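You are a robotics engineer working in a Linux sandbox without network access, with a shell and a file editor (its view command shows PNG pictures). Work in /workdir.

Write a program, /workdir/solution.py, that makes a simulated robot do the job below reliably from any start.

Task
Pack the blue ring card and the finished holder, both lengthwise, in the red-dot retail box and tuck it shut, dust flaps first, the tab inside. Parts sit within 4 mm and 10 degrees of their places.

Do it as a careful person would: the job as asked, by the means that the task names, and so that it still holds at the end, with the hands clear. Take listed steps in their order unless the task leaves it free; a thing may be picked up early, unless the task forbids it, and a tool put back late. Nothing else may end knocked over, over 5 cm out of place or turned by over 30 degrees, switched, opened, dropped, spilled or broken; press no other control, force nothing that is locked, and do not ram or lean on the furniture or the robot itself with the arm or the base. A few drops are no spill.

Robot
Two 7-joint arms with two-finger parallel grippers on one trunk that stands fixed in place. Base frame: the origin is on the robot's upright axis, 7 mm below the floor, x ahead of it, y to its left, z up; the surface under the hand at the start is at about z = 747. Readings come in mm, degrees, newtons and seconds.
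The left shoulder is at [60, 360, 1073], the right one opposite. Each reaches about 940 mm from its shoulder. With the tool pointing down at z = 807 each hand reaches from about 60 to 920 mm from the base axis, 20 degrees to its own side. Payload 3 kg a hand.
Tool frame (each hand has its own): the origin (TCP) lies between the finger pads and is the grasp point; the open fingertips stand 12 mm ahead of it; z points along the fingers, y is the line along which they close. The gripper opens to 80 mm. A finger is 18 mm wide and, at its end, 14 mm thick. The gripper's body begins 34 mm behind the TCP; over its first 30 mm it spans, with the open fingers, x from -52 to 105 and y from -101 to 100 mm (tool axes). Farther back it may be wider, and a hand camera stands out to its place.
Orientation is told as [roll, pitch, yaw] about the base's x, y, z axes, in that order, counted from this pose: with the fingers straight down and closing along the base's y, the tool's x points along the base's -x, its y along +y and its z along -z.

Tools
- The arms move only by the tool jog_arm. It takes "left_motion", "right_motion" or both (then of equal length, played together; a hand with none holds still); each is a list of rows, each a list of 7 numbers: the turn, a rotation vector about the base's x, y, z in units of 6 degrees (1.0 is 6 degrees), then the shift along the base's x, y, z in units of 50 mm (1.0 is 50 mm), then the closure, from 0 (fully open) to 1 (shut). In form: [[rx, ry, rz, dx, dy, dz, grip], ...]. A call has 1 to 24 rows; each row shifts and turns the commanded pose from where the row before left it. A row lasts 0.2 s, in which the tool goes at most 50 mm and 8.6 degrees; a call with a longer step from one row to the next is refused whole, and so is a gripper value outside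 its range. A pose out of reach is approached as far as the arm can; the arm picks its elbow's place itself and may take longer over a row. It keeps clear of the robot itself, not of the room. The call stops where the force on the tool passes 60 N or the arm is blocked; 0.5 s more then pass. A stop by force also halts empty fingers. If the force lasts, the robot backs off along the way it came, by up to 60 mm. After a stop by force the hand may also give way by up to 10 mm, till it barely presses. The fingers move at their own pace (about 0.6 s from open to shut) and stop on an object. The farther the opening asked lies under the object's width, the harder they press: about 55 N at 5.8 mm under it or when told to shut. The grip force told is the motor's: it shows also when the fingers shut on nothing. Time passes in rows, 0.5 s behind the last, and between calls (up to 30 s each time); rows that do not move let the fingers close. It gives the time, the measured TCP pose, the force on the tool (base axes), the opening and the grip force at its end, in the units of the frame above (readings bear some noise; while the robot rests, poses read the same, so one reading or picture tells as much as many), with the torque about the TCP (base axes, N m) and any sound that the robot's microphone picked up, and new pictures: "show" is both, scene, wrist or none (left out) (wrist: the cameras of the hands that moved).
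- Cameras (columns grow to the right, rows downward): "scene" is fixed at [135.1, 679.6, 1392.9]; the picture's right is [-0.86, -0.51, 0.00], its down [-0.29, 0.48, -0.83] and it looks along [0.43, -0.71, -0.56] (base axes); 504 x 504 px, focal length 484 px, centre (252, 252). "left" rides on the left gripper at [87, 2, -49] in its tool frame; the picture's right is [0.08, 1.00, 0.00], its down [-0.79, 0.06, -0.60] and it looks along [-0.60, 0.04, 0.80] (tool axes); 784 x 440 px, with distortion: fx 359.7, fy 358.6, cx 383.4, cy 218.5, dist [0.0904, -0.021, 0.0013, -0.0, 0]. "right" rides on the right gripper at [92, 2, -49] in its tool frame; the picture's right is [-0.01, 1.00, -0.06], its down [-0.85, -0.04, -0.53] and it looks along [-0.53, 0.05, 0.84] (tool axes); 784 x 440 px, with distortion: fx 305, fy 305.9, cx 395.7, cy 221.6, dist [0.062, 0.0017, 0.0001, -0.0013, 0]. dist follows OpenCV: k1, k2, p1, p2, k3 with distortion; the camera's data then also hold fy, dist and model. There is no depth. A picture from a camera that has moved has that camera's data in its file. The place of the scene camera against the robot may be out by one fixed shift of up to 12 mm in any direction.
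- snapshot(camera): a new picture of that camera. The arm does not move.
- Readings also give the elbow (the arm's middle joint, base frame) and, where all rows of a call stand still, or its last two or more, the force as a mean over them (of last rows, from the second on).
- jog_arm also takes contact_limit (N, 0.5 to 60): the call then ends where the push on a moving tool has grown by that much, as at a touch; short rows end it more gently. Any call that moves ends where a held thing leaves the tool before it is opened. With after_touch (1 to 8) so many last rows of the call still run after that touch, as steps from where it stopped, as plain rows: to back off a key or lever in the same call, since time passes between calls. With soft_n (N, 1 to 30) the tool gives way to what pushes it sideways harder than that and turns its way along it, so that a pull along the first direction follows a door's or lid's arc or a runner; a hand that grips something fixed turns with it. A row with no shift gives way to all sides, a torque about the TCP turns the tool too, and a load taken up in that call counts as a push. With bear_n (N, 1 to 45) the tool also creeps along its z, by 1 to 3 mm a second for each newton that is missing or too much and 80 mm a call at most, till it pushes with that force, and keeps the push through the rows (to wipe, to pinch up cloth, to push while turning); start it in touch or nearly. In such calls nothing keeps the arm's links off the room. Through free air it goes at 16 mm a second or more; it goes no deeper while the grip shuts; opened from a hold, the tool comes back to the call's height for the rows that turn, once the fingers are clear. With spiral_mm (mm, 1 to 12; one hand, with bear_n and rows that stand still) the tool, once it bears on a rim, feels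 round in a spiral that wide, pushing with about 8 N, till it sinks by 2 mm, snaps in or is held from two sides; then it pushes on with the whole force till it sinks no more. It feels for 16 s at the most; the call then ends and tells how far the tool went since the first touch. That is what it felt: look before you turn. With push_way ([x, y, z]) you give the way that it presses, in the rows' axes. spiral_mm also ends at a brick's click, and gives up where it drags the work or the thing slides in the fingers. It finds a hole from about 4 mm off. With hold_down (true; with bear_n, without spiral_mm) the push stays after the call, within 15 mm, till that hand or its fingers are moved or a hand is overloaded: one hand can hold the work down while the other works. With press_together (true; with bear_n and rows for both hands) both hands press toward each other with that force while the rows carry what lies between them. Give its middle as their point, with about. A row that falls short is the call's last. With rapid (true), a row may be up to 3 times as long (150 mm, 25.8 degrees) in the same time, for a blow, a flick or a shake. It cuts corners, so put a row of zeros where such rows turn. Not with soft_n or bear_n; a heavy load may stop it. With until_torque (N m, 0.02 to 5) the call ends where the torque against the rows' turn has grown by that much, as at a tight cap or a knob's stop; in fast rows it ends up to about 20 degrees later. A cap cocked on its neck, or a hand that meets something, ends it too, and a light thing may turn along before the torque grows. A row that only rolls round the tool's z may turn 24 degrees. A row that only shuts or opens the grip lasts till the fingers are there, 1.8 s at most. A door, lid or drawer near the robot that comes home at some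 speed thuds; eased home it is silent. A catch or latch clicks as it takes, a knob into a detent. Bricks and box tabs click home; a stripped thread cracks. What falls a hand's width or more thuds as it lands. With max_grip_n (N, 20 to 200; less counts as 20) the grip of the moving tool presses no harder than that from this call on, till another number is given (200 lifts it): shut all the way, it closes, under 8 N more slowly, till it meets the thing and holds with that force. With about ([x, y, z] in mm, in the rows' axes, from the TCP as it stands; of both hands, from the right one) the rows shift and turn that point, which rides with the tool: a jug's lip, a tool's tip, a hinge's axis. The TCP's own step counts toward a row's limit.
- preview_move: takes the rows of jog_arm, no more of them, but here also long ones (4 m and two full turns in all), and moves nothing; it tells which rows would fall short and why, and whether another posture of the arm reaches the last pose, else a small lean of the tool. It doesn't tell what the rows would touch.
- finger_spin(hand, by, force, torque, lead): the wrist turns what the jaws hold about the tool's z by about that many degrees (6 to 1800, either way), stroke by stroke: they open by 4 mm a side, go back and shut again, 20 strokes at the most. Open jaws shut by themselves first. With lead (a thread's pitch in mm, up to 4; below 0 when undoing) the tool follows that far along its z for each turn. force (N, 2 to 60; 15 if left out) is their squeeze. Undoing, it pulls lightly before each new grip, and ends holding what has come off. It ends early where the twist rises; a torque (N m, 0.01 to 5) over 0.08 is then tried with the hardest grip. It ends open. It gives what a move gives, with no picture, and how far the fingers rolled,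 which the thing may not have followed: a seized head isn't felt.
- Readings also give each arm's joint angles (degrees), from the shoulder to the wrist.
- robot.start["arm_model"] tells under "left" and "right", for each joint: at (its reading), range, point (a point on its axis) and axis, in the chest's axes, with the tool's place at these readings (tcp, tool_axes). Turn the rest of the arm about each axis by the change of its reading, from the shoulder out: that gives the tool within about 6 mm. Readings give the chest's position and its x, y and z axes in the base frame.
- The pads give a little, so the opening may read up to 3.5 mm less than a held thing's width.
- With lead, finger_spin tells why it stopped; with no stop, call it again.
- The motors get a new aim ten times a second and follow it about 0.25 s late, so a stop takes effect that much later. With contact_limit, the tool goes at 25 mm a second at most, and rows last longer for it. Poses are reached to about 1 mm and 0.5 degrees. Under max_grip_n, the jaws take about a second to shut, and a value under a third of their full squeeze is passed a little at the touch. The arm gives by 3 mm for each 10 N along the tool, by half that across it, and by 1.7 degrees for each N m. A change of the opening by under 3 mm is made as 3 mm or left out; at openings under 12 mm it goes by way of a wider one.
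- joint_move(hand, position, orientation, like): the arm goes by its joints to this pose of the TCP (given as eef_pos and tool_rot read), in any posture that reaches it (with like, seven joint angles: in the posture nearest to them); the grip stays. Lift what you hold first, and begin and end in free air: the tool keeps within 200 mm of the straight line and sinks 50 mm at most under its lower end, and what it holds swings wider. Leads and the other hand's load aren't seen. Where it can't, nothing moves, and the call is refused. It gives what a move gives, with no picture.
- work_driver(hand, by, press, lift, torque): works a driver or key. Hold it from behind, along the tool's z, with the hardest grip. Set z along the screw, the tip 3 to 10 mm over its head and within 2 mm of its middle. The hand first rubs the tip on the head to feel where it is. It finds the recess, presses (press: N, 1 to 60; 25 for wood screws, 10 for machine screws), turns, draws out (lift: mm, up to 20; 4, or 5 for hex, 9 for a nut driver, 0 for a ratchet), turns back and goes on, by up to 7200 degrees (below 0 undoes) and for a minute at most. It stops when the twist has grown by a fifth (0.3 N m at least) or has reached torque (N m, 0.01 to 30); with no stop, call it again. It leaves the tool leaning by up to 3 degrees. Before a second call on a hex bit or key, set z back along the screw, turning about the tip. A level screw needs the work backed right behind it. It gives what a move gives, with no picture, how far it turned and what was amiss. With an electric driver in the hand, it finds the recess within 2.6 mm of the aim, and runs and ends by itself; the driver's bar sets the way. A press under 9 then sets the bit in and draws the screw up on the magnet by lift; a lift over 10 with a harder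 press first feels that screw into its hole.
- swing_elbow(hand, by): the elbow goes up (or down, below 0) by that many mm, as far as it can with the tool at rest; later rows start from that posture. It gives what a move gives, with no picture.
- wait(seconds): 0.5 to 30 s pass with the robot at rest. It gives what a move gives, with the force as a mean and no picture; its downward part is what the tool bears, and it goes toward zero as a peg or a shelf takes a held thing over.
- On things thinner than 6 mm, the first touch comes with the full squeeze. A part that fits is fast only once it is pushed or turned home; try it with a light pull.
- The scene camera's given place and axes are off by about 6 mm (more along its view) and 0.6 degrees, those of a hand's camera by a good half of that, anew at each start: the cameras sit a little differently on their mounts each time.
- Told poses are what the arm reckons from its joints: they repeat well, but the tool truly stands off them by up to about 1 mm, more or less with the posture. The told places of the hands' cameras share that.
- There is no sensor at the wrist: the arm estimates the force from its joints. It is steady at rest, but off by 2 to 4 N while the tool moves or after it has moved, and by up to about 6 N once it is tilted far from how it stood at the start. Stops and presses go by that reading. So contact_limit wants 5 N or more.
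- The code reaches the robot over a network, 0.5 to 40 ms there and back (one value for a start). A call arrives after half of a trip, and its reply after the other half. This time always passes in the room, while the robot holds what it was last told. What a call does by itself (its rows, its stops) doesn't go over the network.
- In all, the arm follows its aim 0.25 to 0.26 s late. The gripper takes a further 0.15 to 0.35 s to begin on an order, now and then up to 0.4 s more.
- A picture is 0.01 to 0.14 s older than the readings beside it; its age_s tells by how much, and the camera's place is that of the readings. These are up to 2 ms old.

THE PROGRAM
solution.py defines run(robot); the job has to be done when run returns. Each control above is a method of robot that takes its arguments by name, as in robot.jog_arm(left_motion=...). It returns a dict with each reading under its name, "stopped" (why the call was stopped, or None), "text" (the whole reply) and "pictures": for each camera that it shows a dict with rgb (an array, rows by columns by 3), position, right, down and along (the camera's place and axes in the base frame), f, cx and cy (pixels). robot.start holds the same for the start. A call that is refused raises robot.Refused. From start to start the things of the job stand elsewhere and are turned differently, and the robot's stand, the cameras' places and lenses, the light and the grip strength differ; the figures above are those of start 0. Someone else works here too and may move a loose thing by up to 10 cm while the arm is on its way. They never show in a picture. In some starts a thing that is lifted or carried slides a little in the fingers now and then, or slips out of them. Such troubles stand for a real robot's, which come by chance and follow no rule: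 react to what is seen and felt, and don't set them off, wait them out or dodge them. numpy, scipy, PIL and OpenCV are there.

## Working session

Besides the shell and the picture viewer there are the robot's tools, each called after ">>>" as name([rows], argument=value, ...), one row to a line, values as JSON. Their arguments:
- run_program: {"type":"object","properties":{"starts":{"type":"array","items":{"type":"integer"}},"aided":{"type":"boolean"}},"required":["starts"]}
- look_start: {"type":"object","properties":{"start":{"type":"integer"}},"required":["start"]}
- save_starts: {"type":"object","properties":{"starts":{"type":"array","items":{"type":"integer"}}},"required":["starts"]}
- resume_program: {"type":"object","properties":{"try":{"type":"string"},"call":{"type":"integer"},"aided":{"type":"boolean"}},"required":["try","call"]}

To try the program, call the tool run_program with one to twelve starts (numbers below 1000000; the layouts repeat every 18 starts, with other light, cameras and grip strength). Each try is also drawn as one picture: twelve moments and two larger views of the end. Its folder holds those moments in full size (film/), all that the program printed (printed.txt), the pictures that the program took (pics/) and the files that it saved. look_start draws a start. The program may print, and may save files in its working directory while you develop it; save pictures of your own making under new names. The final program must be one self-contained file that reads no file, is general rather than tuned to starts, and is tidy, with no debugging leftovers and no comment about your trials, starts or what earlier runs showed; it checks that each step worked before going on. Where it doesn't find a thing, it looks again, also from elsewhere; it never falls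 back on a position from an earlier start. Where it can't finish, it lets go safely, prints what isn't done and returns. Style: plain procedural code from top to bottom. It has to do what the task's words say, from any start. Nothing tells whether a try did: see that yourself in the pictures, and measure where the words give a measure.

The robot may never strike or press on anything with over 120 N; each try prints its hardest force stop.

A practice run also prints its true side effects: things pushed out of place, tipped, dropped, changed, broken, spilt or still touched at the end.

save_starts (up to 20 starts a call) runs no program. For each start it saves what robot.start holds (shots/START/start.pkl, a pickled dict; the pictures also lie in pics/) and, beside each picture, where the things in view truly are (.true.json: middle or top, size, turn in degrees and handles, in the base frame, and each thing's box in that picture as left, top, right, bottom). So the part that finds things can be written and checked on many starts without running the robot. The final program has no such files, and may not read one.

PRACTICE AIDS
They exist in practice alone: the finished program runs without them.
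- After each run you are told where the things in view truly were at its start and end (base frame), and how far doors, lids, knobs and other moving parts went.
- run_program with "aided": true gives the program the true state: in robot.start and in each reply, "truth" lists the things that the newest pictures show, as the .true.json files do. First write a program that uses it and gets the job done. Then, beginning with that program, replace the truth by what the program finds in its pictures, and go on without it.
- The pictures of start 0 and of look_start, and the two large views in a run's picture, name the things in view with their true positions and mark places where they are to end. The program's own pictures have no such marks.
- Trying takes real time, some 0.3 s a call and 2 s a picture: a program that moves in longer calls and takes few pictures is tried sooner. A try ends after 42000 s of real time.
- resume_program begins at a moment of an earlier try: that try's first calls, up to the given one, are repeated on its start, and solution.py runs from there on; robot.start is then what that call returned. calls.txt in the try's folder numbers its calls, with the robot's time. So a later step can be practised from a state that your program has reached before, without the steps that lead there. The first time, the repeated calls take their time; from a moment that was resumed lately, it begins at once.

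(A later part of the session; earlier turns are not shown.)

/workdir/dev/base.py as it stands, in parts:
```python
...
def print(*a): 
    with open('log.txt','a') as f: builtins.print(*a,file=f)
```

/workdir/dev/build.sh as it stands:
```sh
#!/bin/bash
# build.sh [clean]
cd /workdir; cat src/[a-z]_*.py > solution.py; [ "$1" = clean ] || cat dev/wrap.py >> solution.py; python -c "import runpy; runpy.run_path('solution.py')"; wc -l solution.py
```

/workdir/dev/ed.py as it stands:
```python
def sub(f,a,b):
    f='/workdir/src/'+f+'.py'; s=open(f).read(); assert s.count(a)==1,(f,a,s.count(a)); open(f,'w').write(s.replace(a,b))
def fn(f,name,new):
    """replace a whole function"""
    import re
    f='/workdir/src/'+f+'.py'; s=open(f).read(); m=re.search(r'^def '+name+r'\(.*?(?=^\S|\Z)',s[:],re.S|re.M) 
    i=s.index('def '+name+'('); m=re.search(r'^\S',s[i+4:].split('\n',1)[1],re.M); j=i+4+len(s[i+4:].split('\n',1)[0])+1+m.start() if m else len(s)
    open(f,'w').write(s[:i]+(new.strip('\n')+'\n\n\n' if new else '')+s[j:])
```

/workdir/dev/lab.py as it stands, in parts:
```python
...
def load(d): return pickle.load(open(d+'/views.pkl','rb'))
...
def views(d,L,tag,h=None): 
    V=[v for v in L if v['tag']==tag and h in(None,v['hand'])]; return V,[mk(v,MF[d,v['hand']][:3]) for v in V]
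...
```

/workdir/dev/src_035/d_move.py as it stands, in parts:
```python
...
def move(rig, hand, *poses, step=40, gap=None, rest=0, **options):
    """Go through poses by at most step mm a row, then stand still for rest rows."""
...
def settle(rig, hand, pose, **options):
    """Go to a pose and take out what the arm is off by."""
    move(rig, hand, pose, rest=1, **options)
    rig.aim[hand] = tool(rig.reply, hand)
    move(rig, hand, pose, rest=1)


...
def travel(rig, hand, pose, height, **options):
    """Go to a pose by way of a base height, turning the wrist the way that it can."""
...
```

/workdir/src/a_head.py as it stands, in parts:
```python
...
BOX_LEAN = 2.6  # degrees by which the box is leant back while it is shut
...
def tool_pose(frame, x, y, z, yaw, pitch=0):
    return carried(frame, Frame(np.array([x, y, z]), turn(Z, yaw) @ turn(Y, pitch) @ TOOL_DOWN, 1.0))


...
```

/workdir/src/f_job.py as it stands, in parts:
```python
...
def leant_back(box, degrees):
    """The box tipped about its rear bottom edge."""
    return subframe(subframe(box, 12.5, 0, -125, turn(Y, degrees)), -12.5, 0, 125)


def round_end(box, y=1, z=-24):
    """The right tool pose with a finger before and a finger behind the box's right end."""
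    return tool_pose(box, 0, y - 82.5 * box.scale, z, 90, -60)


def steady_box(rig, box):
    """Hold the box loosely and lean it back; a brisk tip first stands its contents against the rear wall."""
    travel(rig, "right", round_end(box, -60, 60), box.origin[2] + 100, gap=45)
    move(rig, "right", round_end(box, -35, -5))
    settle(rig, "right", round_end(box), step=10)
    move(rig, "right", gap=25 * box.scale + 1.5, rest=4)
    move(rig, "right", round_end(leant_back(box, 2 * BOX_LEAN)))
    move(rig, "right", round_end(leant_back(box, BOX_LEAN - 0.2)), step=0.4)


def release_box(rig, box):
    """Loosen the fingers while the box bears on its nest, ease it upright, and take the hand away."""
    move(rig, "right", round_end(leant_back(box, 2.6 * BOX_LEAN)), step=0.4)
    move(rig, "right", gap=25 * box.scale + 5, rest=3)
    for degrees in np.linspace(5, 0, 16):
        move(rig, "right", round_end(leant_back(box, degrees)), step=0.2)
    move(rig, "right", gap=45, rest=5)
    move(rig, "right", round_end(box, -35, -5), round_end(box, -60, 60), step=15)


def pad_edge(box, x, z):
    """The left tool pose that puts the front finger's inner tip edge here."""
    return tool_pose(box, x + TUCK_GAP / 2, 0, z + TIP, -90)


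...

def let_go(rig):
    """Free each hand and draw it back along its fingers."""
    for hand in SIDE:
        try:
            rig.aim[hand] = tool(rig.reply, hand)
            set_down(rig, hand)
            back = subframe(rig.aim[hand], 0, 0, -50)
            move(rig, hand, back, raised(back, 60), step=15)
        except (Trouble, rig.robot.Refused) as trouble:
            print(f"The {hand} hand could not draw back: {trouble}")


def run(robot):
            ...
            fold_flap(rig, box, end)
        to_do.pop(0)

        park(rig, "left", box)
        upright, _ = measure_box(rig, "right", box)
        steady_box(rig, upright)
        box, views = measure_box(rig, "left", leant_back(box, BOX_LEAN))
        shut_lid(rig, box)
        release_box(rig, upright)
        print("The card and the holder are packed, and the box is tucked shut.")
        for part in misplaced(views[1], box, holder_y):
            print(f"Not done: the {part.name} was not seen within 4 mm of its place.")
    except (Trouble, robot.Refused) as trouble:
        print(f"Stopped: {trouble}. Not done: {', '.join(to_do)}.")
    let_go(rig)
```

```bash
cd /workdir && cat src/b_models.py src/c_fit.py; cat dev/wrap.py
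```

```text
# ------------------------------------------------------------- edge models
# A model is a list of short edges [start, end, normal, colour].  Each bounds a
# face with that outward normal, which lies to its left as seen from outside
# and stands out from its surroundings by that colour.

def edges(points, normal, colour):
    model = []
        stops = np.linspace(a, b, 2 + int(np.linalg.norm(np.subtract(b, a)) / 20))
        model += [[p, q, normal, colour] for p, q in zip(stops, stops[1:])]
    return model


def strip(a, b, normal, width, colour):
    """The two long sides of a narrow face that runs from a to b."""
    side = np.cross(normal, np.subtract(b, a))
    side = side * width / 2 / np.linalg.norm(side)
    return edges([a - side, b - side], normal, colour) + edges([b + side, a + side], normal, colour)


def arc(x, y, z, radius, first, last, count):
    angles = np.radians(np.linspace(first, last, count + 1))
    return [np.array([x, y + radius * np.cos(a), z + radius * np.sin(a)]) for a in angles]


def mirrored(model, axis):
    flip = 1 - 2 * axis
    return [[b * flip, a * flip, normal * flip, colour] for a, b, normal, colour in model]


def top_face(x, y, z, colour):
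    """A level rectangle of these half sizes."""
    return edges([(x, -y, z), (x, y, z), (-x, y, z), (-x, -y, z), (x, -y, z)], Z, colour)


def uprights(x, y, top, bottom, colour):
    """The four upright edges of a block of these half sizes."""
    corner = (edges([(-x, y, top), (-x, y, bottom)], -X, colour)
              + edges([(-x, y, bottom), (-x, y, top)], Y, colour))
    side = corner + mirrored(corner, Y)
    return side + mirrored(side, X)


PALLET = top_face(156, 305.5, 0, GREEN)
RED_DOT = edges(arc(*DOT_PLACE, 6.5, 360, 0, 8), -X, RED)
BOX_FRONT = edges([(-11.05, -80, 0), (-11.05, 80, 0)], Z, BRIGHT) + RED_DOT + uprights(12.5, 82.5, -3, -80, ANY)
BOX = BOX_FRONT + edges([(-12.35, 80, 0), (-12.35, -80, 0)], Z, BRIGHT)

CARD_EDGE = top_face(2.5, 78, 0, BLUE)
CARD = top_face(2.5, 78, 0, PALE_BLUE) + uprights(2.5, 78, -3, -75, BLUE)
CARD_FACE = (edges([(2.5, 78, -20), (2.5, 78, -100)], -X, BLUE)
             + edges([(-2.5, 78, -100), (-2.5, -78, -100), (-2.5, -78, -20)], -X, BLUE))

DISC_TOP = arc(0, -45, 0, 27.5, 45, 135, 4)
HOLDER_TOP = (strip((0.5, -19, 10.5), (0.5, 20, 10.5), Z, 4.7, STEEL)
              + strip((0.5, 29, 21.5), (0.5, 67, 21.5), Z, 4.7, STEEL)
              + [edge for a, b in zip(DISC_TOP, DISC_TOP[1:])
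                 for edge in strip(a, b, np.cross(b - a, X) / np.linalg.norm(b - a), 5.7, STEEL)])
HOLDER_FACE = (edges(arc(-2.85, -45, 0, 25, 360, 0, 14), -X, DARK)
               + edges(arc(-2.85, -45, 0, 16, 0, 360, 10), -X, DARK)
               + edges([(-2.85, 70, 16.5), (-2.85, 70, -16.5), (-2.85, 32.5, -16.5),
                        (-2.85, 32.5, 16.5), (-2.85, 70, 16.5)], -X, DARK))
HOLDER_OUTLINE = (strip((-1.85, -16, 0), (-1.85, 20, 0), -X, 20.4, ANY)
                  + strip((-1.85, 32, 0), (-1.85, 67, 0), -X, 42, ANY))

# Lid, tab and flap stand along z of a frame on their hinge.
TAB_TIP = edges([(-0.6, 66, 34.3), (-0.6, -50, 34.3)], Z, BRIGHT)
TAB_INSIDE = edges([(-0.6, -66, 34.3), (-0.6, 66, 34.3)], -X, BRIGHT)
LID = strip((0.4, -78, 11.2), (0.4, 78, 11.2), X, 22.8, BRIGHT)
FLAP = edges([(0.4, 10.5, 3), (0.4, 3, 18), (0.4, -6, 18), (0.4, -7, 3)], X, BRIGHT)

# top: height of the standing part's top edge against the rim; rise: that edge over its frame;
# grips: where it may be taken; hover: the hand's height while it hangs over the box;
# place: its x and y over the box;
# lean: how it is let go, so that it lands without sliding along the box;
# release: the lowest height at which the fingers stay off the lid.
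RING_CARD = Part("ring card", "right", BLUE, top=-25, rise=0, model=CARD, crest=CARD_EDGE, face=CARD_FACE,
                 grips=((0, -2), (-30, -2), (30, -2)), hover=134, place=(7, 0.2), lean=0, release=31)
HOLDER = Part("holder", "left", BRIGHT, top=-79, rise=19, model=HOLDER_TOP + HOLDER_FACE,
              crest=HOLDER_TOP, face=HOLDER_FACE + HOLDER_OUTLINE,
              grips=((-39, 26), (42, 20)), hover=94, place=(-0.8, 1.5), lean=-5, release=23)


# ------------------------------------------------------------------ vision

def project(view, points):
    local = (points - view.origin) @ view.axes
    depth = np.maximum(local[..., 2], 1.0)
    x, y = np.clip(local[..., 0] / depth, -2, 2), np.clip(local[..., 1] / depth, -2, 2)
    k1, k2, p1, p2, k3 = view.dist
    r2 = np.minimum(x * x + y * y, 2.5)
    gain = 1 + r2 * (k1 + r2 * (k2 + r2 * k3))
    u = x * gain + 2 * p1 * x * y + p2 * (r2 + 2 * x * x)
    v = y * gain + 2 * p2 * x * y + p1 * (r2 + 2 * y * y)
    return np.stack([u, v], -1) * np.diag(view.lens)[:2] + view.lens[:2, 2]


def sight_line(view, pixel):
    ray = view.axes @ [*cv2.undistortPoints(np.array(pixel, float), view.lens, view.dist).ravel(), 1]
    return ray / np.linalg.norm(ray)


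def sample(image, pixels):
    """Image values at a 2-D array of pixels; NaN outside the picture."""
    return cv2.remap(image, pixels.astype(np.float32), None, cv2.INTER_LINEAR,
                     borderMode=cv2.BORDER_CONSTANT, borderValue=(np.nan,) * 3)


def colours_at(view, frame, points):
    """The colours seen at a 2-D array of nominal points in a frame."""
    return sample(view.levels[1], project(view, frame.origin + frame.scale * np.array(points) @ frame.axes.T))


def make_view(picture):
    rgb = picture["rgb"].astype(np.float32)
    rgb /= rgb.mean()
    lens = np.array([[picture["f"], 0, picture["cx"]],
                     [0, picture.get("fy", picture["f"]), picture["cy"]], [0, 0, 1.0]])
    return View(np.array(picture["position"], float),
                np.column_stack([picture[key] for key in ("right", "down", "along")]),
                lens, np.array(picture.get("dist", np.zeros(5)), float), rgb,
                {blur: cv2.GaussianBlur(rgb, (0, 0), 0.8 * blur) for blur in (1, 2, 4)})


def blank_fingers(view, tool, gap):
    for side in (1, -1):
        corners = [at(tool, x, side * (gap / 2 + y), z) for x in (-11, 11)
                   for y, z in ((-2, 14), (17, 14), (-2, -9), (30, -30))]
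        hull = cv2.convexHull(project(view, np.array(corners)).astype(np.int32))
        for image in view.levels.values():
            cv2.fillConvexPoly(image, hull, (np.nan,) * 3)


def contrasts(view, model, origins, matrices, blur):
    """The contrast across each edge in each pose; NaN where it can't be seen."""
    start, end, normal, colour = np.transpose(model, (1, 0, 2))
    placed = np.stack([start, end])[:, None] @ matrices.transpose(0, 2, 1) + origins[:, None]
    sight = view.origin - placed[0]
    facing = ((normal @ matrices.transpose(0, 2, 1)) * sight).sum(-1) / np.linalg.norm(sight, axis=-1)
    a, b = project(view, placed)
    across = (b - a)[..., ::-1] * [1, -1]
    across *= blur / (np.linalg.norm(across, axis=-1, keepdims=True) + 1e-6)
    image = view.levels[blur]
    spots = [a + share * (b - a) for share in (0.1, 0.3, 0.5, 0.7, 0.9)]
    step = np.mean([sample(image, p + across) - sample(image, p - across) for p in spots], 0)
    contrast = np.where(colour.any(1), (step * colour).sum(-1), 0.5 * np.abs(step).mean(-1))
    return np.where(np.median(facing, 0) > 0.08, contrast, np.nan)


def support_of(views, model, frame):
    """1 where all the visible edges of a model are sharp, 0 where none is."""
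    found = np.hstack([contrasts(view, np.array(model, float), frame.origin[None],
                                 frame.scale * frame.axes[None], 1) for view in views])
    return np.nansum(np.tanh(found / 0.08)) / max(np.isfinite(found).sum(), len(model) / 4)


def fit(views, model, guess, shift=(0, 0, 0), tilt=(0, 0, 0), grow=0.0, blurs=(4, 2, 1), seeds=600):
    """Fit a model within these ranges (mm and degrees, in its own axes) of a guess.

    A cloud of poses is drawn again and again round its best members.
    Gives the best frame and its support.
    """
    model, ranges = np.array(model, float), np.array([*shift, *tilt, grow], float)
    rng = np.random.default_rng(0)

    def poses(cloud):
        change = np.clip(cloud, -1, 1) * ranges
        axes = guess.axes @ Rotation.from_rotvec(change[:, 3:6], degrees=True).as_matrix()
        return guess.origin + change[:, :3] @ guess.axes.T, axes, guess.scale * (1 + change[:, 6])

    def evidence(cloud, blur):
        origins, axes, scales = poses(cloud)
        return np.hstack([contrasts(v, model, origins, axes * scales[:, None, None], blur) for v in views])

    cloud = rng.uniform(-1, 1, (seeds, 7))
    for blur in blurs:
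        for _ in range(16 if blur == blurs[-1] else 6):
            votes = np.arcsinh(evidence(cloud, blur) / 0.05)
            usual = np.nansum(votes, 0) / np.maximum(np.isfinite(votes).sum(0), 1)
            scores = np.where(np.isfinite(votes), votes, usual).sum(1)
            best = cloud[np.argsort(-scores)[:30]]
            a, b, c = best[rng.integers(0, 30, (3, 120))]
            cloud = np.vstack([best, np.clip(a + 0.7 * (b - c), -1, 1)])
    frame = Frame(*(values[0] for values in poses(best[:1])))
    return frame, support_of(views, model, frame)


def red_rays(view):
    """Sight lines to the small red spots of a picture."""
    red, green, blue = np.moveaxis(view.levels[1], 2, 0)
    mask = (red > 1.5 * green) & (red > 1.25 * blue) & (red > 0.35)
    _, _, stats, centres = cv2.connectedComponentsWithStats(mask.astype(np.uint8))
    return [(view.origin, sight_line(view, centre))
            for area, centre in zip(stats[1:, cv2.CC_STAT_AREA], centres[1:]) if 5 < area < 1500]


def red_points(views):
    """Places where sight lines to red spots from two pictures meet."""
    points = []
    for (a, u), (b, v) in combinations([ray for view in views for ray in red_rays(view)], 2):
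        reach = np.linalg.lstsq(np.column_stack([u, -v]), b - a, rcond=None)[0]
        p, q = a + reach[0] * u, b + reach[1] * v
        if 100 < reach.min() and reach.max() < 800 and np.linalg.norm(p - q) < 6:
            points.append((p + q) / 2)
    places = []
    while points and len(places) < 5:
        near = np.linalg.norm(np.array(points) - np.array(points)[:, None], axis=2) < 15
        group = near[near.sum(1).argmax()]
        places.append(np.median(np.array(points)[group], 0))
        points = list(np.array(points)[~group])
    return places


def likely_lines(views, box, height, colour):
    """Frames on the best straight streaks of a colour at about one height round the box."""
    x, y = np.mgrid[-320:200:2.0, -440:440:2.0]
    level = np.stack([x, y, np.full_like(x, height)], -1)
    maps = np.array([[colours_at(view, box, level + z * Z) for view in views] for z in (-6, 0, 6)]) @ colour
    shared = np.nan_to_num(np.fmin.reduce(maps, 1)).max(0)
    shared = cv2.morphologyEx(shared, cv2.MORPH_TOPHAT, np.ones((21, 21)))
    shared[np.isfinite(maps[1]).sum(0) < 2] = 0
    corners = np.mgrid[-15:42:2j, -87:87:2j, height:30:2j].reshape(3, -1).T
    for view in views:
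        eye = within(box, view.origin) / box.scale
        shadow = eye + (corners - eye) * (height - eye[2]) / (corners - eye)[:, 2:]
        cv2.fillConvexPoly(shared, cv2.convexHull(((shadow - level[0, 0])[:, 1::-1] / 2).astype(np.int32)), 0)
    u, v = np.mgrid[-70:71:2.0, -70:71:2.0]
    headings, answers = np.arange(-90, 90, 4), []
    for angle in np.radians(headings):
        across = (u * np.cos(angle) + v * np.sin(angle)) / 5
        ridge = (1 - across ** 2) * np.exp(-across ** 2 / 2) * (np.hypot(u, v) < 70)
        answers.append(cv2.filter2D(shared, -1, ridge))
    strength, lines = np.max(answers, 0), []
    for _ in range(4):
        cell = np.unravel_index(strength.argmax(), x.shape)
        angle = headings[np.argmax([answer[cell] for answer in answers])]
        lines.append(subframe(box, *level[cell], turn(Z, angle)))
        strength[np.hypot(x - x[cell], y - y[cell]) < 50] = 0
    return lines




# ===================== practice wrapper: logging only =====================
import pickle, sys, time
np.set_printoptions(precision=1,suppress=True,linewidth=200)
_S=dict(T={},views=[],calls=0)
def _log(*a):
    with open('log.txt','a') as f: print(*a,file=f)
def _truth(r):
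    t=r.get('truth')
    if isinstance(t,dict): t=t.get('things',t)
    if t: _S['T'].update({x['name']:x for x in t})
def _tbox():
    T=_S['T']; b=T['red-dot retail box']; l=T['red-dot retail box lid']; ax=l['axis']; s=T['packing pallet']['size'][0]/620
    A=turn(Z,0.5*(np.degrees(np.arctan2(-ax[0],ax[1]))+b['yaw']+90))
    return Frame(0.5*(np.array(b['centre'])+[0,0,62.5*s]+np.array(l['pivot'])-s*A@[11.8,0,0.5]),A,s)
def _state():
    T=_S['T']
    try: f=_tbox()
    except KeyError: return ''
    b=T['red-dot retail box']; out=f"box t{b['tilt']}"
    for n in('ring card','finished holder'):
        if n in T:
            d=(np.array(T[n]['centre'])-b['centre'])@f.axes; t=T[n]
            out+=f" | {n.split()[1]} {d[0]:.1f},{d[1]:.1f},{d[2]:.0f} t{t['tilt']} y{(t['yaw']-b['yaw']+180)%360-180:.0f} h{t['foot_top_z'][1]-t['foot_top_z'][0]-(100 if 'card' in n else 56)*f.scale:.0f}"
    g=lambda n:T.get('red-dot retail box '+n,{}).get('now',-1)
    return out+f" | L{g('left dust flap'):.0f} R{g('right dust flap'):.0f} lid {g('lid'):.0f} tab {g('tuck tab'):.0f}"
def _stack(): 
    f=sys._getframe(2); n=[]
    while f and f.f_code.co_name!='_run0':
        if f.f_code.co_name[0] not in '_<' and f.f_code.co_name not in('look','photograph','run','look_across','move','travel','settle','run_path'): n.append(f.f_code.co_name)
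        f=f.f_back
    return n or ["run"]
class _Robot:
    def __init__(s,r): s.r=r; s.start=r.start; s.Refused=r.Refused; _truth(r.start)
    def jog_arm(s,**k):
        r=s.r.jog_arm(**k); _truth(r); _S['calls']+=1; h='left' if 'left_motion' in k else 'right'; _S['r']=r
        with open('trace.txt','a') as f: print(_S['calls'],r['t'],(_stack()+['run'])[0],h[0],np.array(r[h+'_eef_pos']),np.array(r[h+'_tool_rot']),r[h+'_finger_gap'],np.array(r[h+'_contact_force']),_state(),r.get('heard',''),r['stopped'] or '','#',*[np.round(r[g+k]).astype(int) for g in('left','right') for k in('_elbow','_joint angles')],file=f)
        if 'out of reach' in r['text']: _log('REACH',_S['calls'],_stack()[:2],[v for a,v in r.items() if 'reach' in a])
        if r['stopped']: _log('STOPPED',_S['calls'],r['stopped'])
        return {a:b for a,b in r.items() if a!='truth'}
    def swing_elbow(s,**k):
        r=s.r.swing_elbow(**k); _S['calls']+=1; _log('SWING',_S['calls'],_stack()[:2],_S['r'][k['hand']+'_elbow'],r[k['hand']+'_elbow']); _S['r']=r; return r
    def snapshot(s,camera):
        r=s.r.snapshot(camera=camera); _truth(r); _S['calls']+=1; c=dict(r['pictures'][camera]); rgb=c.pop('rgb')
        _stack()[0]!='calibrate' and _S['views'].append(dict(tag=_stack()[0],call=_S['calls'],hand=camera,cam=c,rgb=rgb,truth=dict(_S['T']),**{k:v for k,v in _S['r'].items() if k.endswith(('eef_pos','tool_rot','finger_gap'))}))
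        return r
_fit=fit
def fit(views,model,guess,*a,**k):
    t=time.process_time(); f,q=_fit(views,model,guess,*a,**k); n=_stack(); e=''
    name=[a for a,b in globals().items() if b is model and a.isupper()]
    try:
        b=_tbox(); r=relative(b,f)
        if n[0]!='mount_by_fingers': e=f"{r.origin} {Rotation.from_matrix(r.axes).as_euler('xyz',degrees=True)} s{100*(f.scale/b.scale-1):.1f}"
    except KeyError: pass
    _log(' ',_S['calls'],'<'.join(n[:2]),*name,f'{q:.2f}',e or f"{f.origin} {Rotation.from_matrix(f.axes).as_euler('xyz',degrees=True)} {f.scale:.3f}",f'{time.process_time()-t:.1f}s')
    return f,q
def _wrap(n):
    g=globals()[n]
    def _w(*a,**k):
        if isinstance(a[0],SimpleNamespace): _S['rig']=a[0]
        r=g(*a,**k); _log(_S['calls'],n,r if isinstance(r,(bool,np.bool_)) else np.round(r,1) if isinstance(r,(float,np.ndarray)) else '-' if r is None else [x if x is None else np.round(x,1).tolist() for x in r] if n=='inspect_lid' else '',_state()); return r
    globals()[n]=_w
for _n in('calibrate','bend_lid_back','pick','measure_held','lower_into_box','card_in_box','holder_in_box','drag_card_back','fold_flap','steady_box','press_lid','release_box','stand_lid_up','inspect_lid','let_go'): _wrap(_n)
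_run0=run
def _vary(robot): pass
def run(robot):
    _vary(robot)
    try: _run0(_Robot(robot))
    finally:
        for v in _S['views']: v['mount']=tuple(_S['rig'].mount.get(v['hand']) or HERE) if 'rig' in _S else tuple(HERE)
        pickle.dump(_S['views'],open('views.pkl','wb'))
```

```bash
cd /workdir; dev/st.sh 051_start91 | cut -c1-230 | tail -50; cat dev/st.sh
```

```text
192 lower_into_box t0 c 6.1,-0.5,-9 t0 h -96.9,175.1,5 t91 lid 138
193 bring_over_box t0 c 7.1,-0.4,-9 t0 h -3.9,-1.3,121 t90 lid 138
202 lower_into_box t0 c -1.0,-0.1,-9 t9 h -4.1,0.6,-32 t98 lid 138
250 steady_box t4 c 7.1,-0.4,-9 t4 h -1.0,-0.1,-31 t82 lid 136
251 steady_box t2 c 8.1,-0.3,-9 t2 h 0.0,0.0,-31 t84 lid 136
273 tuck_tab t1 c 8.1,-0.3,-9 t2 h 1.0,0.1,-32 t84 lid 102
275 tuck_tab t2 c 8.1,-0.3,-9 t2 h 1.0,0.1,-32 t84 lid 102
276 tuck_tab t3 c 7.1,-0.4,-9 t3 h -1.0,-0.1,-31 t83 lid 61
278 tuck_tab t2 c 8.1,-0.3,-9 t2 h 0.0,0.0,-31 t84 lid 22
291 press_lid t2 c 8.1,-0.3,-9 t2 h -1.0,-0.1,-32 t88 lid -0
293 inspect_lid t2 c 8.1,-0.3,-9 t2 h -1.0,-0.1,-32 t89 lid -0
294 inspect_lid t2 c 8.1,-0.3,-9 t2 h -1.0,-0.1,-32 t88 lid -0
297 inspect_lid t1 c 8.1,-0.3,-9 t1 h -1.0,-0.1,-32 t89 lid -0
299 inspect_lid t2 c 7.1,-0.4,-9 t2 h -2.0,-0.2,-32 t88 lid -0
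300 inspect_lid t2 c 7.1,-0.4,-9 t2 h -2.0,-0.2,-32 t89 lid -0
302 release_box t5 c 7.1,-0.4,-9 t5 h -3.0,-0.3,-31 t85 lid -0
303 release_box t3 c 7.1,-0.4,-9 t3 h -1.0,-0.1,-31 t83 lid 0
314 release_box t0 c -0.9,-1.1,-9 t10 h -4.0,-0.4,-32 t98 lid -0
325 let_go t0 c -0.9,-1.1,-9 t10 h -4.0,-0.4,-32 t98 lid -0
#!/bin/bash
# state changes from the holder's drop on
awk '/lower_into_box l/{f=1} f' /workdir/runs/$1/trace.txt | sed -E 's/^([0-9]+) [0-9.]+ ([a-z_]+) . .*box (t[0-9]+) \| card ([^ ]+ t[0-9]+).*holder ([^ ]+ t[0-9]+).*(lid -?[0-9]+).*/\1 \2 \3 c \4 h \5 \6/' | awk '{k=$3 $6 $9; if(k!=p) print; p=k} END{print}' | cut -c1-90
```

```bash
cd /workdir && grep -v "^ " runs/051_start91/log.txt | cut -c1-200
```

```text
34 calibrate - box t0 | card -93.6,-190.0,-12 t0 y-180 h-0 | holder -96.9,176.1,-35 t91 y114 h7 | L92 R92 lid 100 tab 20
68 calibrate - box t0 | card -93.6,-190.0,-12 t0 y-180 h-0 | holder -96.9,176.1,-35 t91 y114 h7 | L92 R92 lid 100 tab 20
110 bend_lid_back  box t0 | card -93.6,-190.0,-12 t0 y-180 h-0 | holder -96.9,176.1,-35 t91 y114 h7 | L92 R92 lid 138 tab 11
135 pick  box t0 | card -93.6,-190.0,-12 t0 y-180 h-0 | holder -96.9,176.1,-35 t91 y114 h7 | L92 R92 lid 138 tab 11
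141 measure_held  box t0 | card 4.0,0.4,147 t0 y-180 h1 | holder -96.9,176.1,-35 t91 y114 h7 | L92 R92 lid 138 tab 11
147 lower_into_box - box t0 | card 7.1,-0.4,-9 t1 y-180 h-0 | holder -96.9,176.1,-35 t91 y114 h7 | L92 R92 lid 138 tab 11
156 card_in_box 7.4 box t0 | card 7.1,-0.4,-9 t1 y-180 h-0 | holder -96.9,176.1,-35 t91 y114 h7 | L92 R92 lid 138 tab 11
156 card_in_box 7.4 box t0 | card 7.1,-0.4,-9 t1 y-180 h-0 | holder -96.9,176.1,-35 t91 y114 h7 | L92 R92 lid 138 tab 11
166 card_in_box 7.9 box t0 | card 7.1,-0.4,-9 t1 y-180 h-0 | holder -96.9,176.1,-35 t91 y114 h7 | L92 R92 lid 138 tab 11
191 pick  box t0 | card 6.1,-0.5,-9 t0 y-180 h-0 | holder -96.9,175.1,-35 t91 y114 h7 | L92 R92 lid 138 tab 11
197 measure_held  box t0 | card 7.1,-0.4,-9 t0 y-180 h-0 | holder -3.0,-0.3,121 t90 y0 h20 | L92 R92 lid 138 tab 11
203 lower_into_box - box t0 | card -1.0,-0.1,-9 t9 y-180 h-0 | holder -4.1,0.6,-32 t98 y-1 h8 | L92 R92 lid 138 tab 12
212 holder_in_box - box t0 | card -1.0,-0.1,-9 t9 y-180 h-0 | holder -4.1,0.6,-32 t98 y-1 h8 | L92 R92 lid 138 tab 12
215 holder_in_box - box t0 | card -1.0,-0.1,-9 t9 y-180 h-0 | holder -4.1,0.6,-32 t98 y-1 h8 | L92 R92 lid 138 tab 12
218 holder_in_box - box t0 | card -1.0,-0.1,-9 t9 y-180 h-0 | holder -4.1,0.6,-32 t98 y-1 h8 | L92 R92 lid 138 tab 12
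218 card_in_box -7.4 box t0 | card -1.0,-0.1,-9 t9 y-180 h-0 | holder -4.1,0.6,-32 t98 y-1 h8 | L92 R92 lid 138 tab 12
226 fold_flap - box t0 | card -1.0,-0.1,-9 t9 y-180 h-0 | holder -4.1,0.6,-32 t98 y-1 h8 | L42 R91 lid 137 tab 12
234 fold_flap - box t0 | card -1.0,-0.1,-9 t9 y-180 h-0 | holder -4.1,0.6,-32 t98 y-1 h8 | L42 R42 lid 137 tab 12
251 steady_box - box t2 | card 8.1,-0.3,-9 t2 y-180 h1 | holder 0.0,0.0,-31 t84 y0 h7 | L42 R42 lid 136 tab 12
272 inspect_lid [[12.6, 0.0, 33.0], None] box t2 | card 8.1,-0.3,-9 t2 y-180 h1 | holder 1.0,0.1,-32 t84 y0 h7 | L42 R42 lid 102 tab 18
272 stand_lid_up [12.6  0.  33. ] box t2 | card 8.1,-0.3,-9 t2 y-180 h1 | holder 1.0,0.1,-32 t84 y0 h7 | L42 R42 lid 102 tab 18
288 inspect_lid [None, 19.3] box t2 | card 8.1,-0.3,-9 t2 y-180 h1 | holder 1.0,0.1,-31 t84 y0 h7 | L12 R12 lid 22 tab 103
292 press_lid - box t2 | card 8.1,-0.3,-9 t2 y-180 h1 | holder -1.0,-0.1,-32 t88 y0 h7 | L1 R1 lid -0 tab 88
301 inspect_lid [None, -0.2] box t2 | card 7.1,-0.4,-9 t2 y-180 h1 | holder -2.0,-0.2,-32 t89 y0 h7 | L1 R1 lid -0 tab 88
321 release_box - box t0 | card -0.9,-1.1,-9 t10 y-180 h-0 | holder -4.0,-0.4,-32 t98 y-1 h8 | L1 R1 lid -0 tab 88
321 holder_in_box 0.7 box t0 | card -0.9,-1.1,-9 t10 y-180 h-0 | holder -4.0,-0.4,-32 t98 y-1 h8 | L1 R1 lid -0 tab 88
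321 card_in_box 8.4 box t0 | card -0.9,-1.1,-9 t10 y-180 h-0 | holder -4.0,-0.4,-32 t98 y-1 h8 | L1 R1 lid -0 tab 88
325 let_go - box t0 | card -0.9,-1.1,-9 t10 y-180 h-0 | holder -4.0,-0.4,-32 t98 y-1 h8 | L1 R1 lid -0 tab 88
```

```bash
cd /workdir && sed -n '/^30[1-9] /p;/^31[0-9] /p;/^32[01] /p' runs/051_start91/trace.txt | sed 's/#.*//' | cut -c1-220 | sed -E 's/release_box r //; s/\| L1.*//'; sed -n '/^19[89] /p;/^20[0-3] /p' runs/051_start91/trace.txt | sed 's/#.*//' | cut -c1-220
```

```text
302 389.9 [525.6  -4.7 841.3] [ 13.5 -59.2  73.3] 26.7 [-6.6 -2.   1.5] box t5 | card 7.1,-0.4,-9 t5 y-180 h1 | holder -3.0,-0.3,-31 t85 y0 h8 
303 392.3 [523.4  -4.4 841.4] [ 13.4 -59.2  73.4] 28.3 [ 1.2 -1.2  0.4] box t3 | card 7.1,-0.4,-9 t3 y-180 h1 | holder -1.0,-0.1,-31 t83 y0 h7 
304 395.8 [524.6  -4.3 841.3] [ 10.6 -59.7  75.6] 28.8 [ 0.3 -1.   0.7] box t3 | card 7.1,-0.4,-9 t3 y-180 h1 | holder -1.0,-0.1,-31 t83 y0 h8 
305 396.9 [524.4  -4.3 841.3] [  9.6 -59.8  76.4] 28.6 [ 0.7 -1.3  0.9] box t3 | card 7.1,-0.4,-9 t3 y-180 h1 | holder -1.0,-0.1,-31 t83 y0 h8 
306 398.0 [523.3  -4.2 841.5] [  8.4 -59.4  77.5] 28.3 [ 2.  -1.2  0.9] box t3 | card 7.1,-0.4,-9 t3 y-180 h1 | holder -1.0,-0.1,-31 t83 y0 h7 
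307 399.1 [523.3  -4.2 841.5] [  8.4 -59.4  77.5] 28.3 [ 1.8 -1.3  1. ] box t3 | card 7.1,-0.4,-9 t3 y-180 h1 | holder -1.0,-0.1,-31 t83 y0 h7 
308 400.2 [522.2  -4.5 841.5] [  7.5 -59.6  78.3] 28.3 [ 1.9 -0.9  1. ] box t3 | card 7.1,-0.4,-9 t3 y-180 h1 | holder -1.0,-0.1,-31 t83 y0 h7 
309 401.4 [521.5  -4.5 841.3] [  6.5 -59.7  79.2] 28.3 [ 2.  -1.   0.9] box t3 | card 7.1,-0.4,-9 t3 y-180 h1 | holder -1.0,-0.1,-31 t83 y0 h7 
310 402.5 [521.6  -4.6 841.3] [  6.5 -59.7  79.1] 28.3 [ 1.7 -0.8  1. ] box t3 | card 7.1,-0.4,-9 t3 y-180 h1 | holder -1.0,-0.1,-31 t83 y0 h7 
311 403.6 [520.7  -4.6 841.4] [  5.5 -59.8  80. ] 28.3 [ 2.  -1.1  1.1] box t3 | card 7.1,-0.4,-9 t3 y-180 h1 | holder -1.0,-0.1,-31 t83 y0 h7 
312 404.7 [519.4  -4.8 841.3] [  4.5 -59.8  80.8] 28.3 [ 2.  -1.4  1.3] box t3 | card 7.1,-0.4,-9 t3 y-180 h1 | holder -1.0,-0.1,-31 t83 y0 h7 
313 405.8 [519.5  -4.9 841.2] [  4.5 -59.8  80.8] 28.3 [ 1.9 -1.4  1.3] box t3 | card 7.1,-0.4,-9 t3 y-180 h1 | holder -1.0,-0.1,-31 t83 y0 h7 
314 406.9 [518.4  -4.8 841.3] [  3.6 -59.9  81.7] 28.3 [ 2.5 -1.3  1.2] box t0 | card -0.9,-1.1,-9 t10 y-180 h-0 | holder -4.0,-0.4,-32 t98 y-1 h8 
315 408.0 [518.4  -4.7 841.2] [  2.6 -60.   82.5] 28.3 [ 2.1 -1.2  0.8] box t0 | card -0.9,-1.1,-9 t10 y-180 h-0 | holder -4.0,-0.4,-32 t98 y-1 h8 
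316 409.1 [517.1  -4.5 841.3] [  2.6 -60.   82.5] 28.3 [ 2.2 -0.8  0.2] box t0 | card -0.9,-1.1,-9 t10 y-180 h-0 | holder -4.0,-0.4,-32 t98 y-1 h8 
317 410.3 [517.1  -4.5 841.4] [  1.6 -60.1  83.4] 28.3 [ 2.1 -0.9  0.6] box t0 | card -0.9,-1.1,-9 t10 y-180 h-0 | holder -4.0,-0.4,-32 t98 y-1 h8 
318 411.4 [516.4  -4.7 841.4] [  0.6 -60.1  84.3] 28.3 [ 2.4 -1.   0.4] box t0 | card -0.9,-1.1,-9 t10 y-180 h-0 | holder -4.0,-0.4,-32 t98 y-1 h8 
319 412.5 [516.4  -4.7 841.3] [  0.6 -60.1  84.3] 28.3 [ 2.2 -1.2  0.3] box t0 | card -0.9,-1.1,-9 t10 y-180 h-0 | holder -4.0,-0.4,-32 t98 y-1 h8 
320 414.4 [516.4  -4.7 841.4] [  0.6 -60.1  84.3] 45.4 [ 2.4 -1.1  0.3] box t0 | card -0.9,-1.1,-9 t10 y-180 h-0 | holder -4.0,-0.4,-32 t98 y-1 h8 
321 417.3 [510.  -64.2 924.3] [  0.6 -60.1  84.3] 45.4 [ 1.1 -1.1 -0.8] box t0 | card -0.9,-1.1,-9 t10 y-180 h-0 | holder -4.0,-0.4,-32 t98 y-1 h8 
198 248.8 lower_into_box l [518.2  37.2 949.5] [  0.3   1.4 -95.2] 5.0 [-0.2  0.5 -0.1] box t0 | card 7.1,-0.4,-9 t0 y-180 h-0 | holder -3.1,0.7,115 t90 y0 h12 | L92 R92 lid 138 tab 11   
199 251.9 lower_into_box l [518.   37.  890.2] [  0.3   1.4 -95.2] 5.0 [0.6 0.  0. ] box t0 | card 7.1,-0.4,-9 t0 y-180 h-0 | holder -3.1,0.7,56 t90 y0 h12 | L92 R92 lid 138 tab 11   
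200 253.2 lower_into_box l [520.3  37.6 887.1] [  0.3   1.4 -95.2] 5.0 [0.5 0.1 0.3] box t0 | card 7.1,-0.4,-9 t0 y-180 h-0 | holder -1.1,0.9,53 t90 y0 h13 | L92 R92 lid 138 tab 11   
201 254.1 lower_into_box l [520.5  37.7 886.1] [ -0.2   1.3 -95.2] 5.0 [ 0.6 -0.3  0.1] box t0 | card 7.1,-0.4,-9 t0 y-180 h-0 | holder -1.1,0.9,52 t90 y0 h13 | L92 R92 lid 138 tab 11   
202 256.4 lower_into_box l [520.4  37.8 886.1] [ -0.2   1.3 -95.2] 12.0 [ 0.5 -0.3  0.7] box t0 | card -1.0,-0.1,-9 t9 y-180 h-0 | holder -4.1,0.6,-32 t98 y-1 h8 | L92 R92 lid 138 tab 12   
203 257.8 lower_into_box l [520.3  37.7 930.4] [ -0.2   1.3 -95.2] 12.0 [ 0.6  0.3 -1.6] box t0 | card -1.0,-0.1,-9 t9 y-180 h-0 | holder -4.1,0.6,-32 t98 y-1 h8 | L92 R92 lid 138 tab 12   
```

```bash
cd /workdir && ls runs/051_start91 runs/051_start91/film | head -30; python - <<'E'
import pickle
V=pickle.load(open('/workdir/runs/051_start91/views.pkl','rb'))
for v in V[-4:]:
    T=v['truth']; print(v['call'],v['tag'])
    for n in('ring card','finished holder','red-dot retail box'):
        print('  ',{k:T[n][k] for k in T[n] if k not in('name','box','boxes')})
    break
E
```

```text
runs/051_start91:
calls.txt
film
film.png
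log.txt
pics
printed.txt
solution.py
trace.txt
views.pkl

runs/051_start91/film:
00_0s.png
01_22s.png
02_44s.png
03_68s.png
04_93s.png
05_122s.png
06_146s.png
07_187s.png
08_233s.png
09_293s.png
10_345s.png
11_426s.png
288 inspect_lid
   {'centre': [533.0, 69.0, 797.0], 'size': [145.0, 5.0, 93.0], 'yaw': 85.0, 'tilt': 2, 'foot_top_z': [750.0, 844.0]}
   {'centre': [526.0, 70.0, 775.0], 'size': [136.0, 52.0, 5.0], 'yaw': -95.0, 'tilt': 84, 'foot_top_z': [745.0, 804.0]}
   {'centre': [525.0, 70.0, 806.0], 'size': [154.0, 23.0, 116.0], 'yaw': -95.0, 'tilt': 2, 'foot_top_z': [748.0, 864.0]}
```

```bash
cd /workdir; for d in runs/051_*; do echo -n "${d: -2} "; grep " press_lid " $d/trace.txt | sed -E 's/^[0-9]+ [0-9.]+ press_lid l \[([^]]*)\] \[[^]]*\] [0-9.]+ \[([^]]*)\] box (t[0-9]).*/[\2] \3/' | tr '\n' ' '; echo -n " | "; grep " release_box " $d/trace.txt | sed -E 's/.* box t([0-9]).*/\1/' | tr -d '\n'; echo -n " "; grep " release_box " $d/trace.txt | head -1 | cut -d' ' -f1; done
```

```text
68 [ 1.5 -2.7  0.1] t2 [ 0.9 -1.2  7.3] t2 [ 2.1 -1.8  1.9] t2 [ 0.1 -1.7  0.1] t2  | 53433322111000000000 298
85 [-1.7  0.7 -2. ] t2 [-1.2  1.7  3.1] t1 [-1.5  0.2 -0.2] t1 [-1.6  0.1 -0.1] t1  | 43322211100000000100 297
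88 [-0.3 -0.8  2.4] t2 [-1.3  0.   4. ] t2 [-1.2  0.8  0.8] t2 [-2.7  0.8  2.6] t2  | 53443332211010000000 297
89 [1.7 1.3 0.7] t2 [0.  2.  1.6] t2 [0.8 0.7 0.6] t2 [0.8 1.5 0.6] t2  | 53333322111000000000 297
90 [-0.1 -1.8  1. ] t2 [0.  0.3 3.1] t2 [ 0.1 -0.2 -0.2] t2 [0.8 0.4 1.2] t2  | 53333322211100000000 296
91 [ 0.8  0.2 -0.1] t2 [ 0.4 -0.2  1.7] t2 [-0.1 -0.4 -1.5] t2 [-0.2 -0.5 -0.8] t2  | 53333333333300000000 302
92 [-0.7 -0.8 -0.8] t2 [-0.5  0.1  2.8] t2 [-0.4  0.1 -0.7] t2 [-0.3 -0.6  0. ] t2  | 53333332221100000000 296
93 [-1.6  0.9 -1.6] t2 [-0.6  1.7 -0.3] t2 [-0.6  1.4 -1.3] t2 [-0.4  1.3 -1.4] t1  | 53433322111000000000 297
94 [ 1.2 -1.8  3.9] t2 [ 1.7 -1.6  4.6] t2 [ 3.  -2.1  2. ] t2 [ 1.5 -2.   1.6] t2  | 53433322211100000000 297
95 [-1.   1.6  1. ] t2 [0.5 1.7 1.3] t2 [ 0.2 -0.2 -0.8] t2 [-0.7  0.3 -0.4] t2  | 54433222211000000000 308
96 [0.7 1.8 0.7] t2 [1.3 0.7 3.5] t2 [ 2.  -0.1  1.4] t2 [0.2 0.  0.6] t2  | 54433322221100000000 296
97 [-0.3  2.5  0.6] t1 [0.8 0.7 1.3] t1 [1.9 0.8 1.4] t1 [ 0.1  0.4 -2.1] t1  | 43333222211000000000 296
```

```bash
cd /workdir && python - <<'E'
exec(open('/workdir/dev/ed.py').read())
fn('f_job','round_end','''def round_end(box, x=0, y=1, z=-24):
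    """The right tool pose with a finger before and a finger behind the box's right end."""
    return tool_pose(box, x, y - 82.5 * box.scale, z, 90, -60)
''')
sub('f_job','travel(rig, "right", round_end(box, -60, 60), box.origin[2] + 100, gap=45)\n    move(rig, "right", round_end(box, -35, -5))',
 'travel(rig, "right", round_end(box, 0, -60, 60), box.origin[2] + 100, gap=45)\n    move(rig, "right", round_end(box, 0, -35, -5))')
s=open('src/f_job.py').read()
a=s.index('def release_box'); b=s.index('def pad_edge')
s=s[:a]+s[b:]
s=s.replace('def let_go(rig):','''def release_box(rig, box, upright):
    """Open the right hand while the left holds the lid down, then ease the box upright on one finger."""
    move(rig, "left", pad_edge(box, -0.5, 45), pad_edge(box, -0.5, 6), step=15)
    move(rig, "left", pad_edge(box, -0.5, -1), step=1)
    move(rig, "right", gap=rig.gap["right"] + 16, rest=4)
    settle(rig, "right", round_end(leant_back(upright, BOX_LEAN + 0.2), 8), step=1)
    move(rig, "left", pad_edge(box, -0.5, 6), step=1)
    for degrees in np.linspace(BOX_LEAN, -2.4, 16):
        move(rig, "right", round_end(leant_back(upright, degrees), 8), step=0.2)
    move(rig, "right", round_end(upright, 0, -35, -5), round_end(upright, 0, -60, 60), step=15)


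def let_go(rig):''').replace('release_box(rig, upright)','release_box(rig, box, upright)')
open('src/f_job.py','w').write(s)
E
dev/build.sh; cat dev/x7_tail.py | cut -c1-200 | head -30
```

```text
994 solution.py

def run(robot):
    r=_Robot(robot); rig=SimpleNamespace(robot=r,reply=robot.start,mount={})
    rig.aim={h:tool(rig.reply,h) for h in SIDE}; rig.gap={'left':56,'right':25.9}
    s=_S['T']['packing pallet']['size'][0]/620
    box=Frame(np.zeros(3),turn(Z,5.2),s); box=box._replace(origin=np.array([532.8,26.9,844.3])-round_end(box).origin)
    st=lambda:'|'.join(_state().split('|')[:3])
    rig.aim['right']=round_end(leant_back(box,2.4))
    move(rig,'right',round_end(leant_back(box,6.76)),step=0.4); move(rig,'right',gap=25*s+5,rest=3)
    for a in np.arange(5,-0.1,-0.33):
        move(rig,'right',round_end(leant_back(box,a)),step=0.2); print(f'{a:.1f}',rig.reply['right_eef_pos'][0],_S['T']['red-dot retail box lid']['pivot'][0],st())
```

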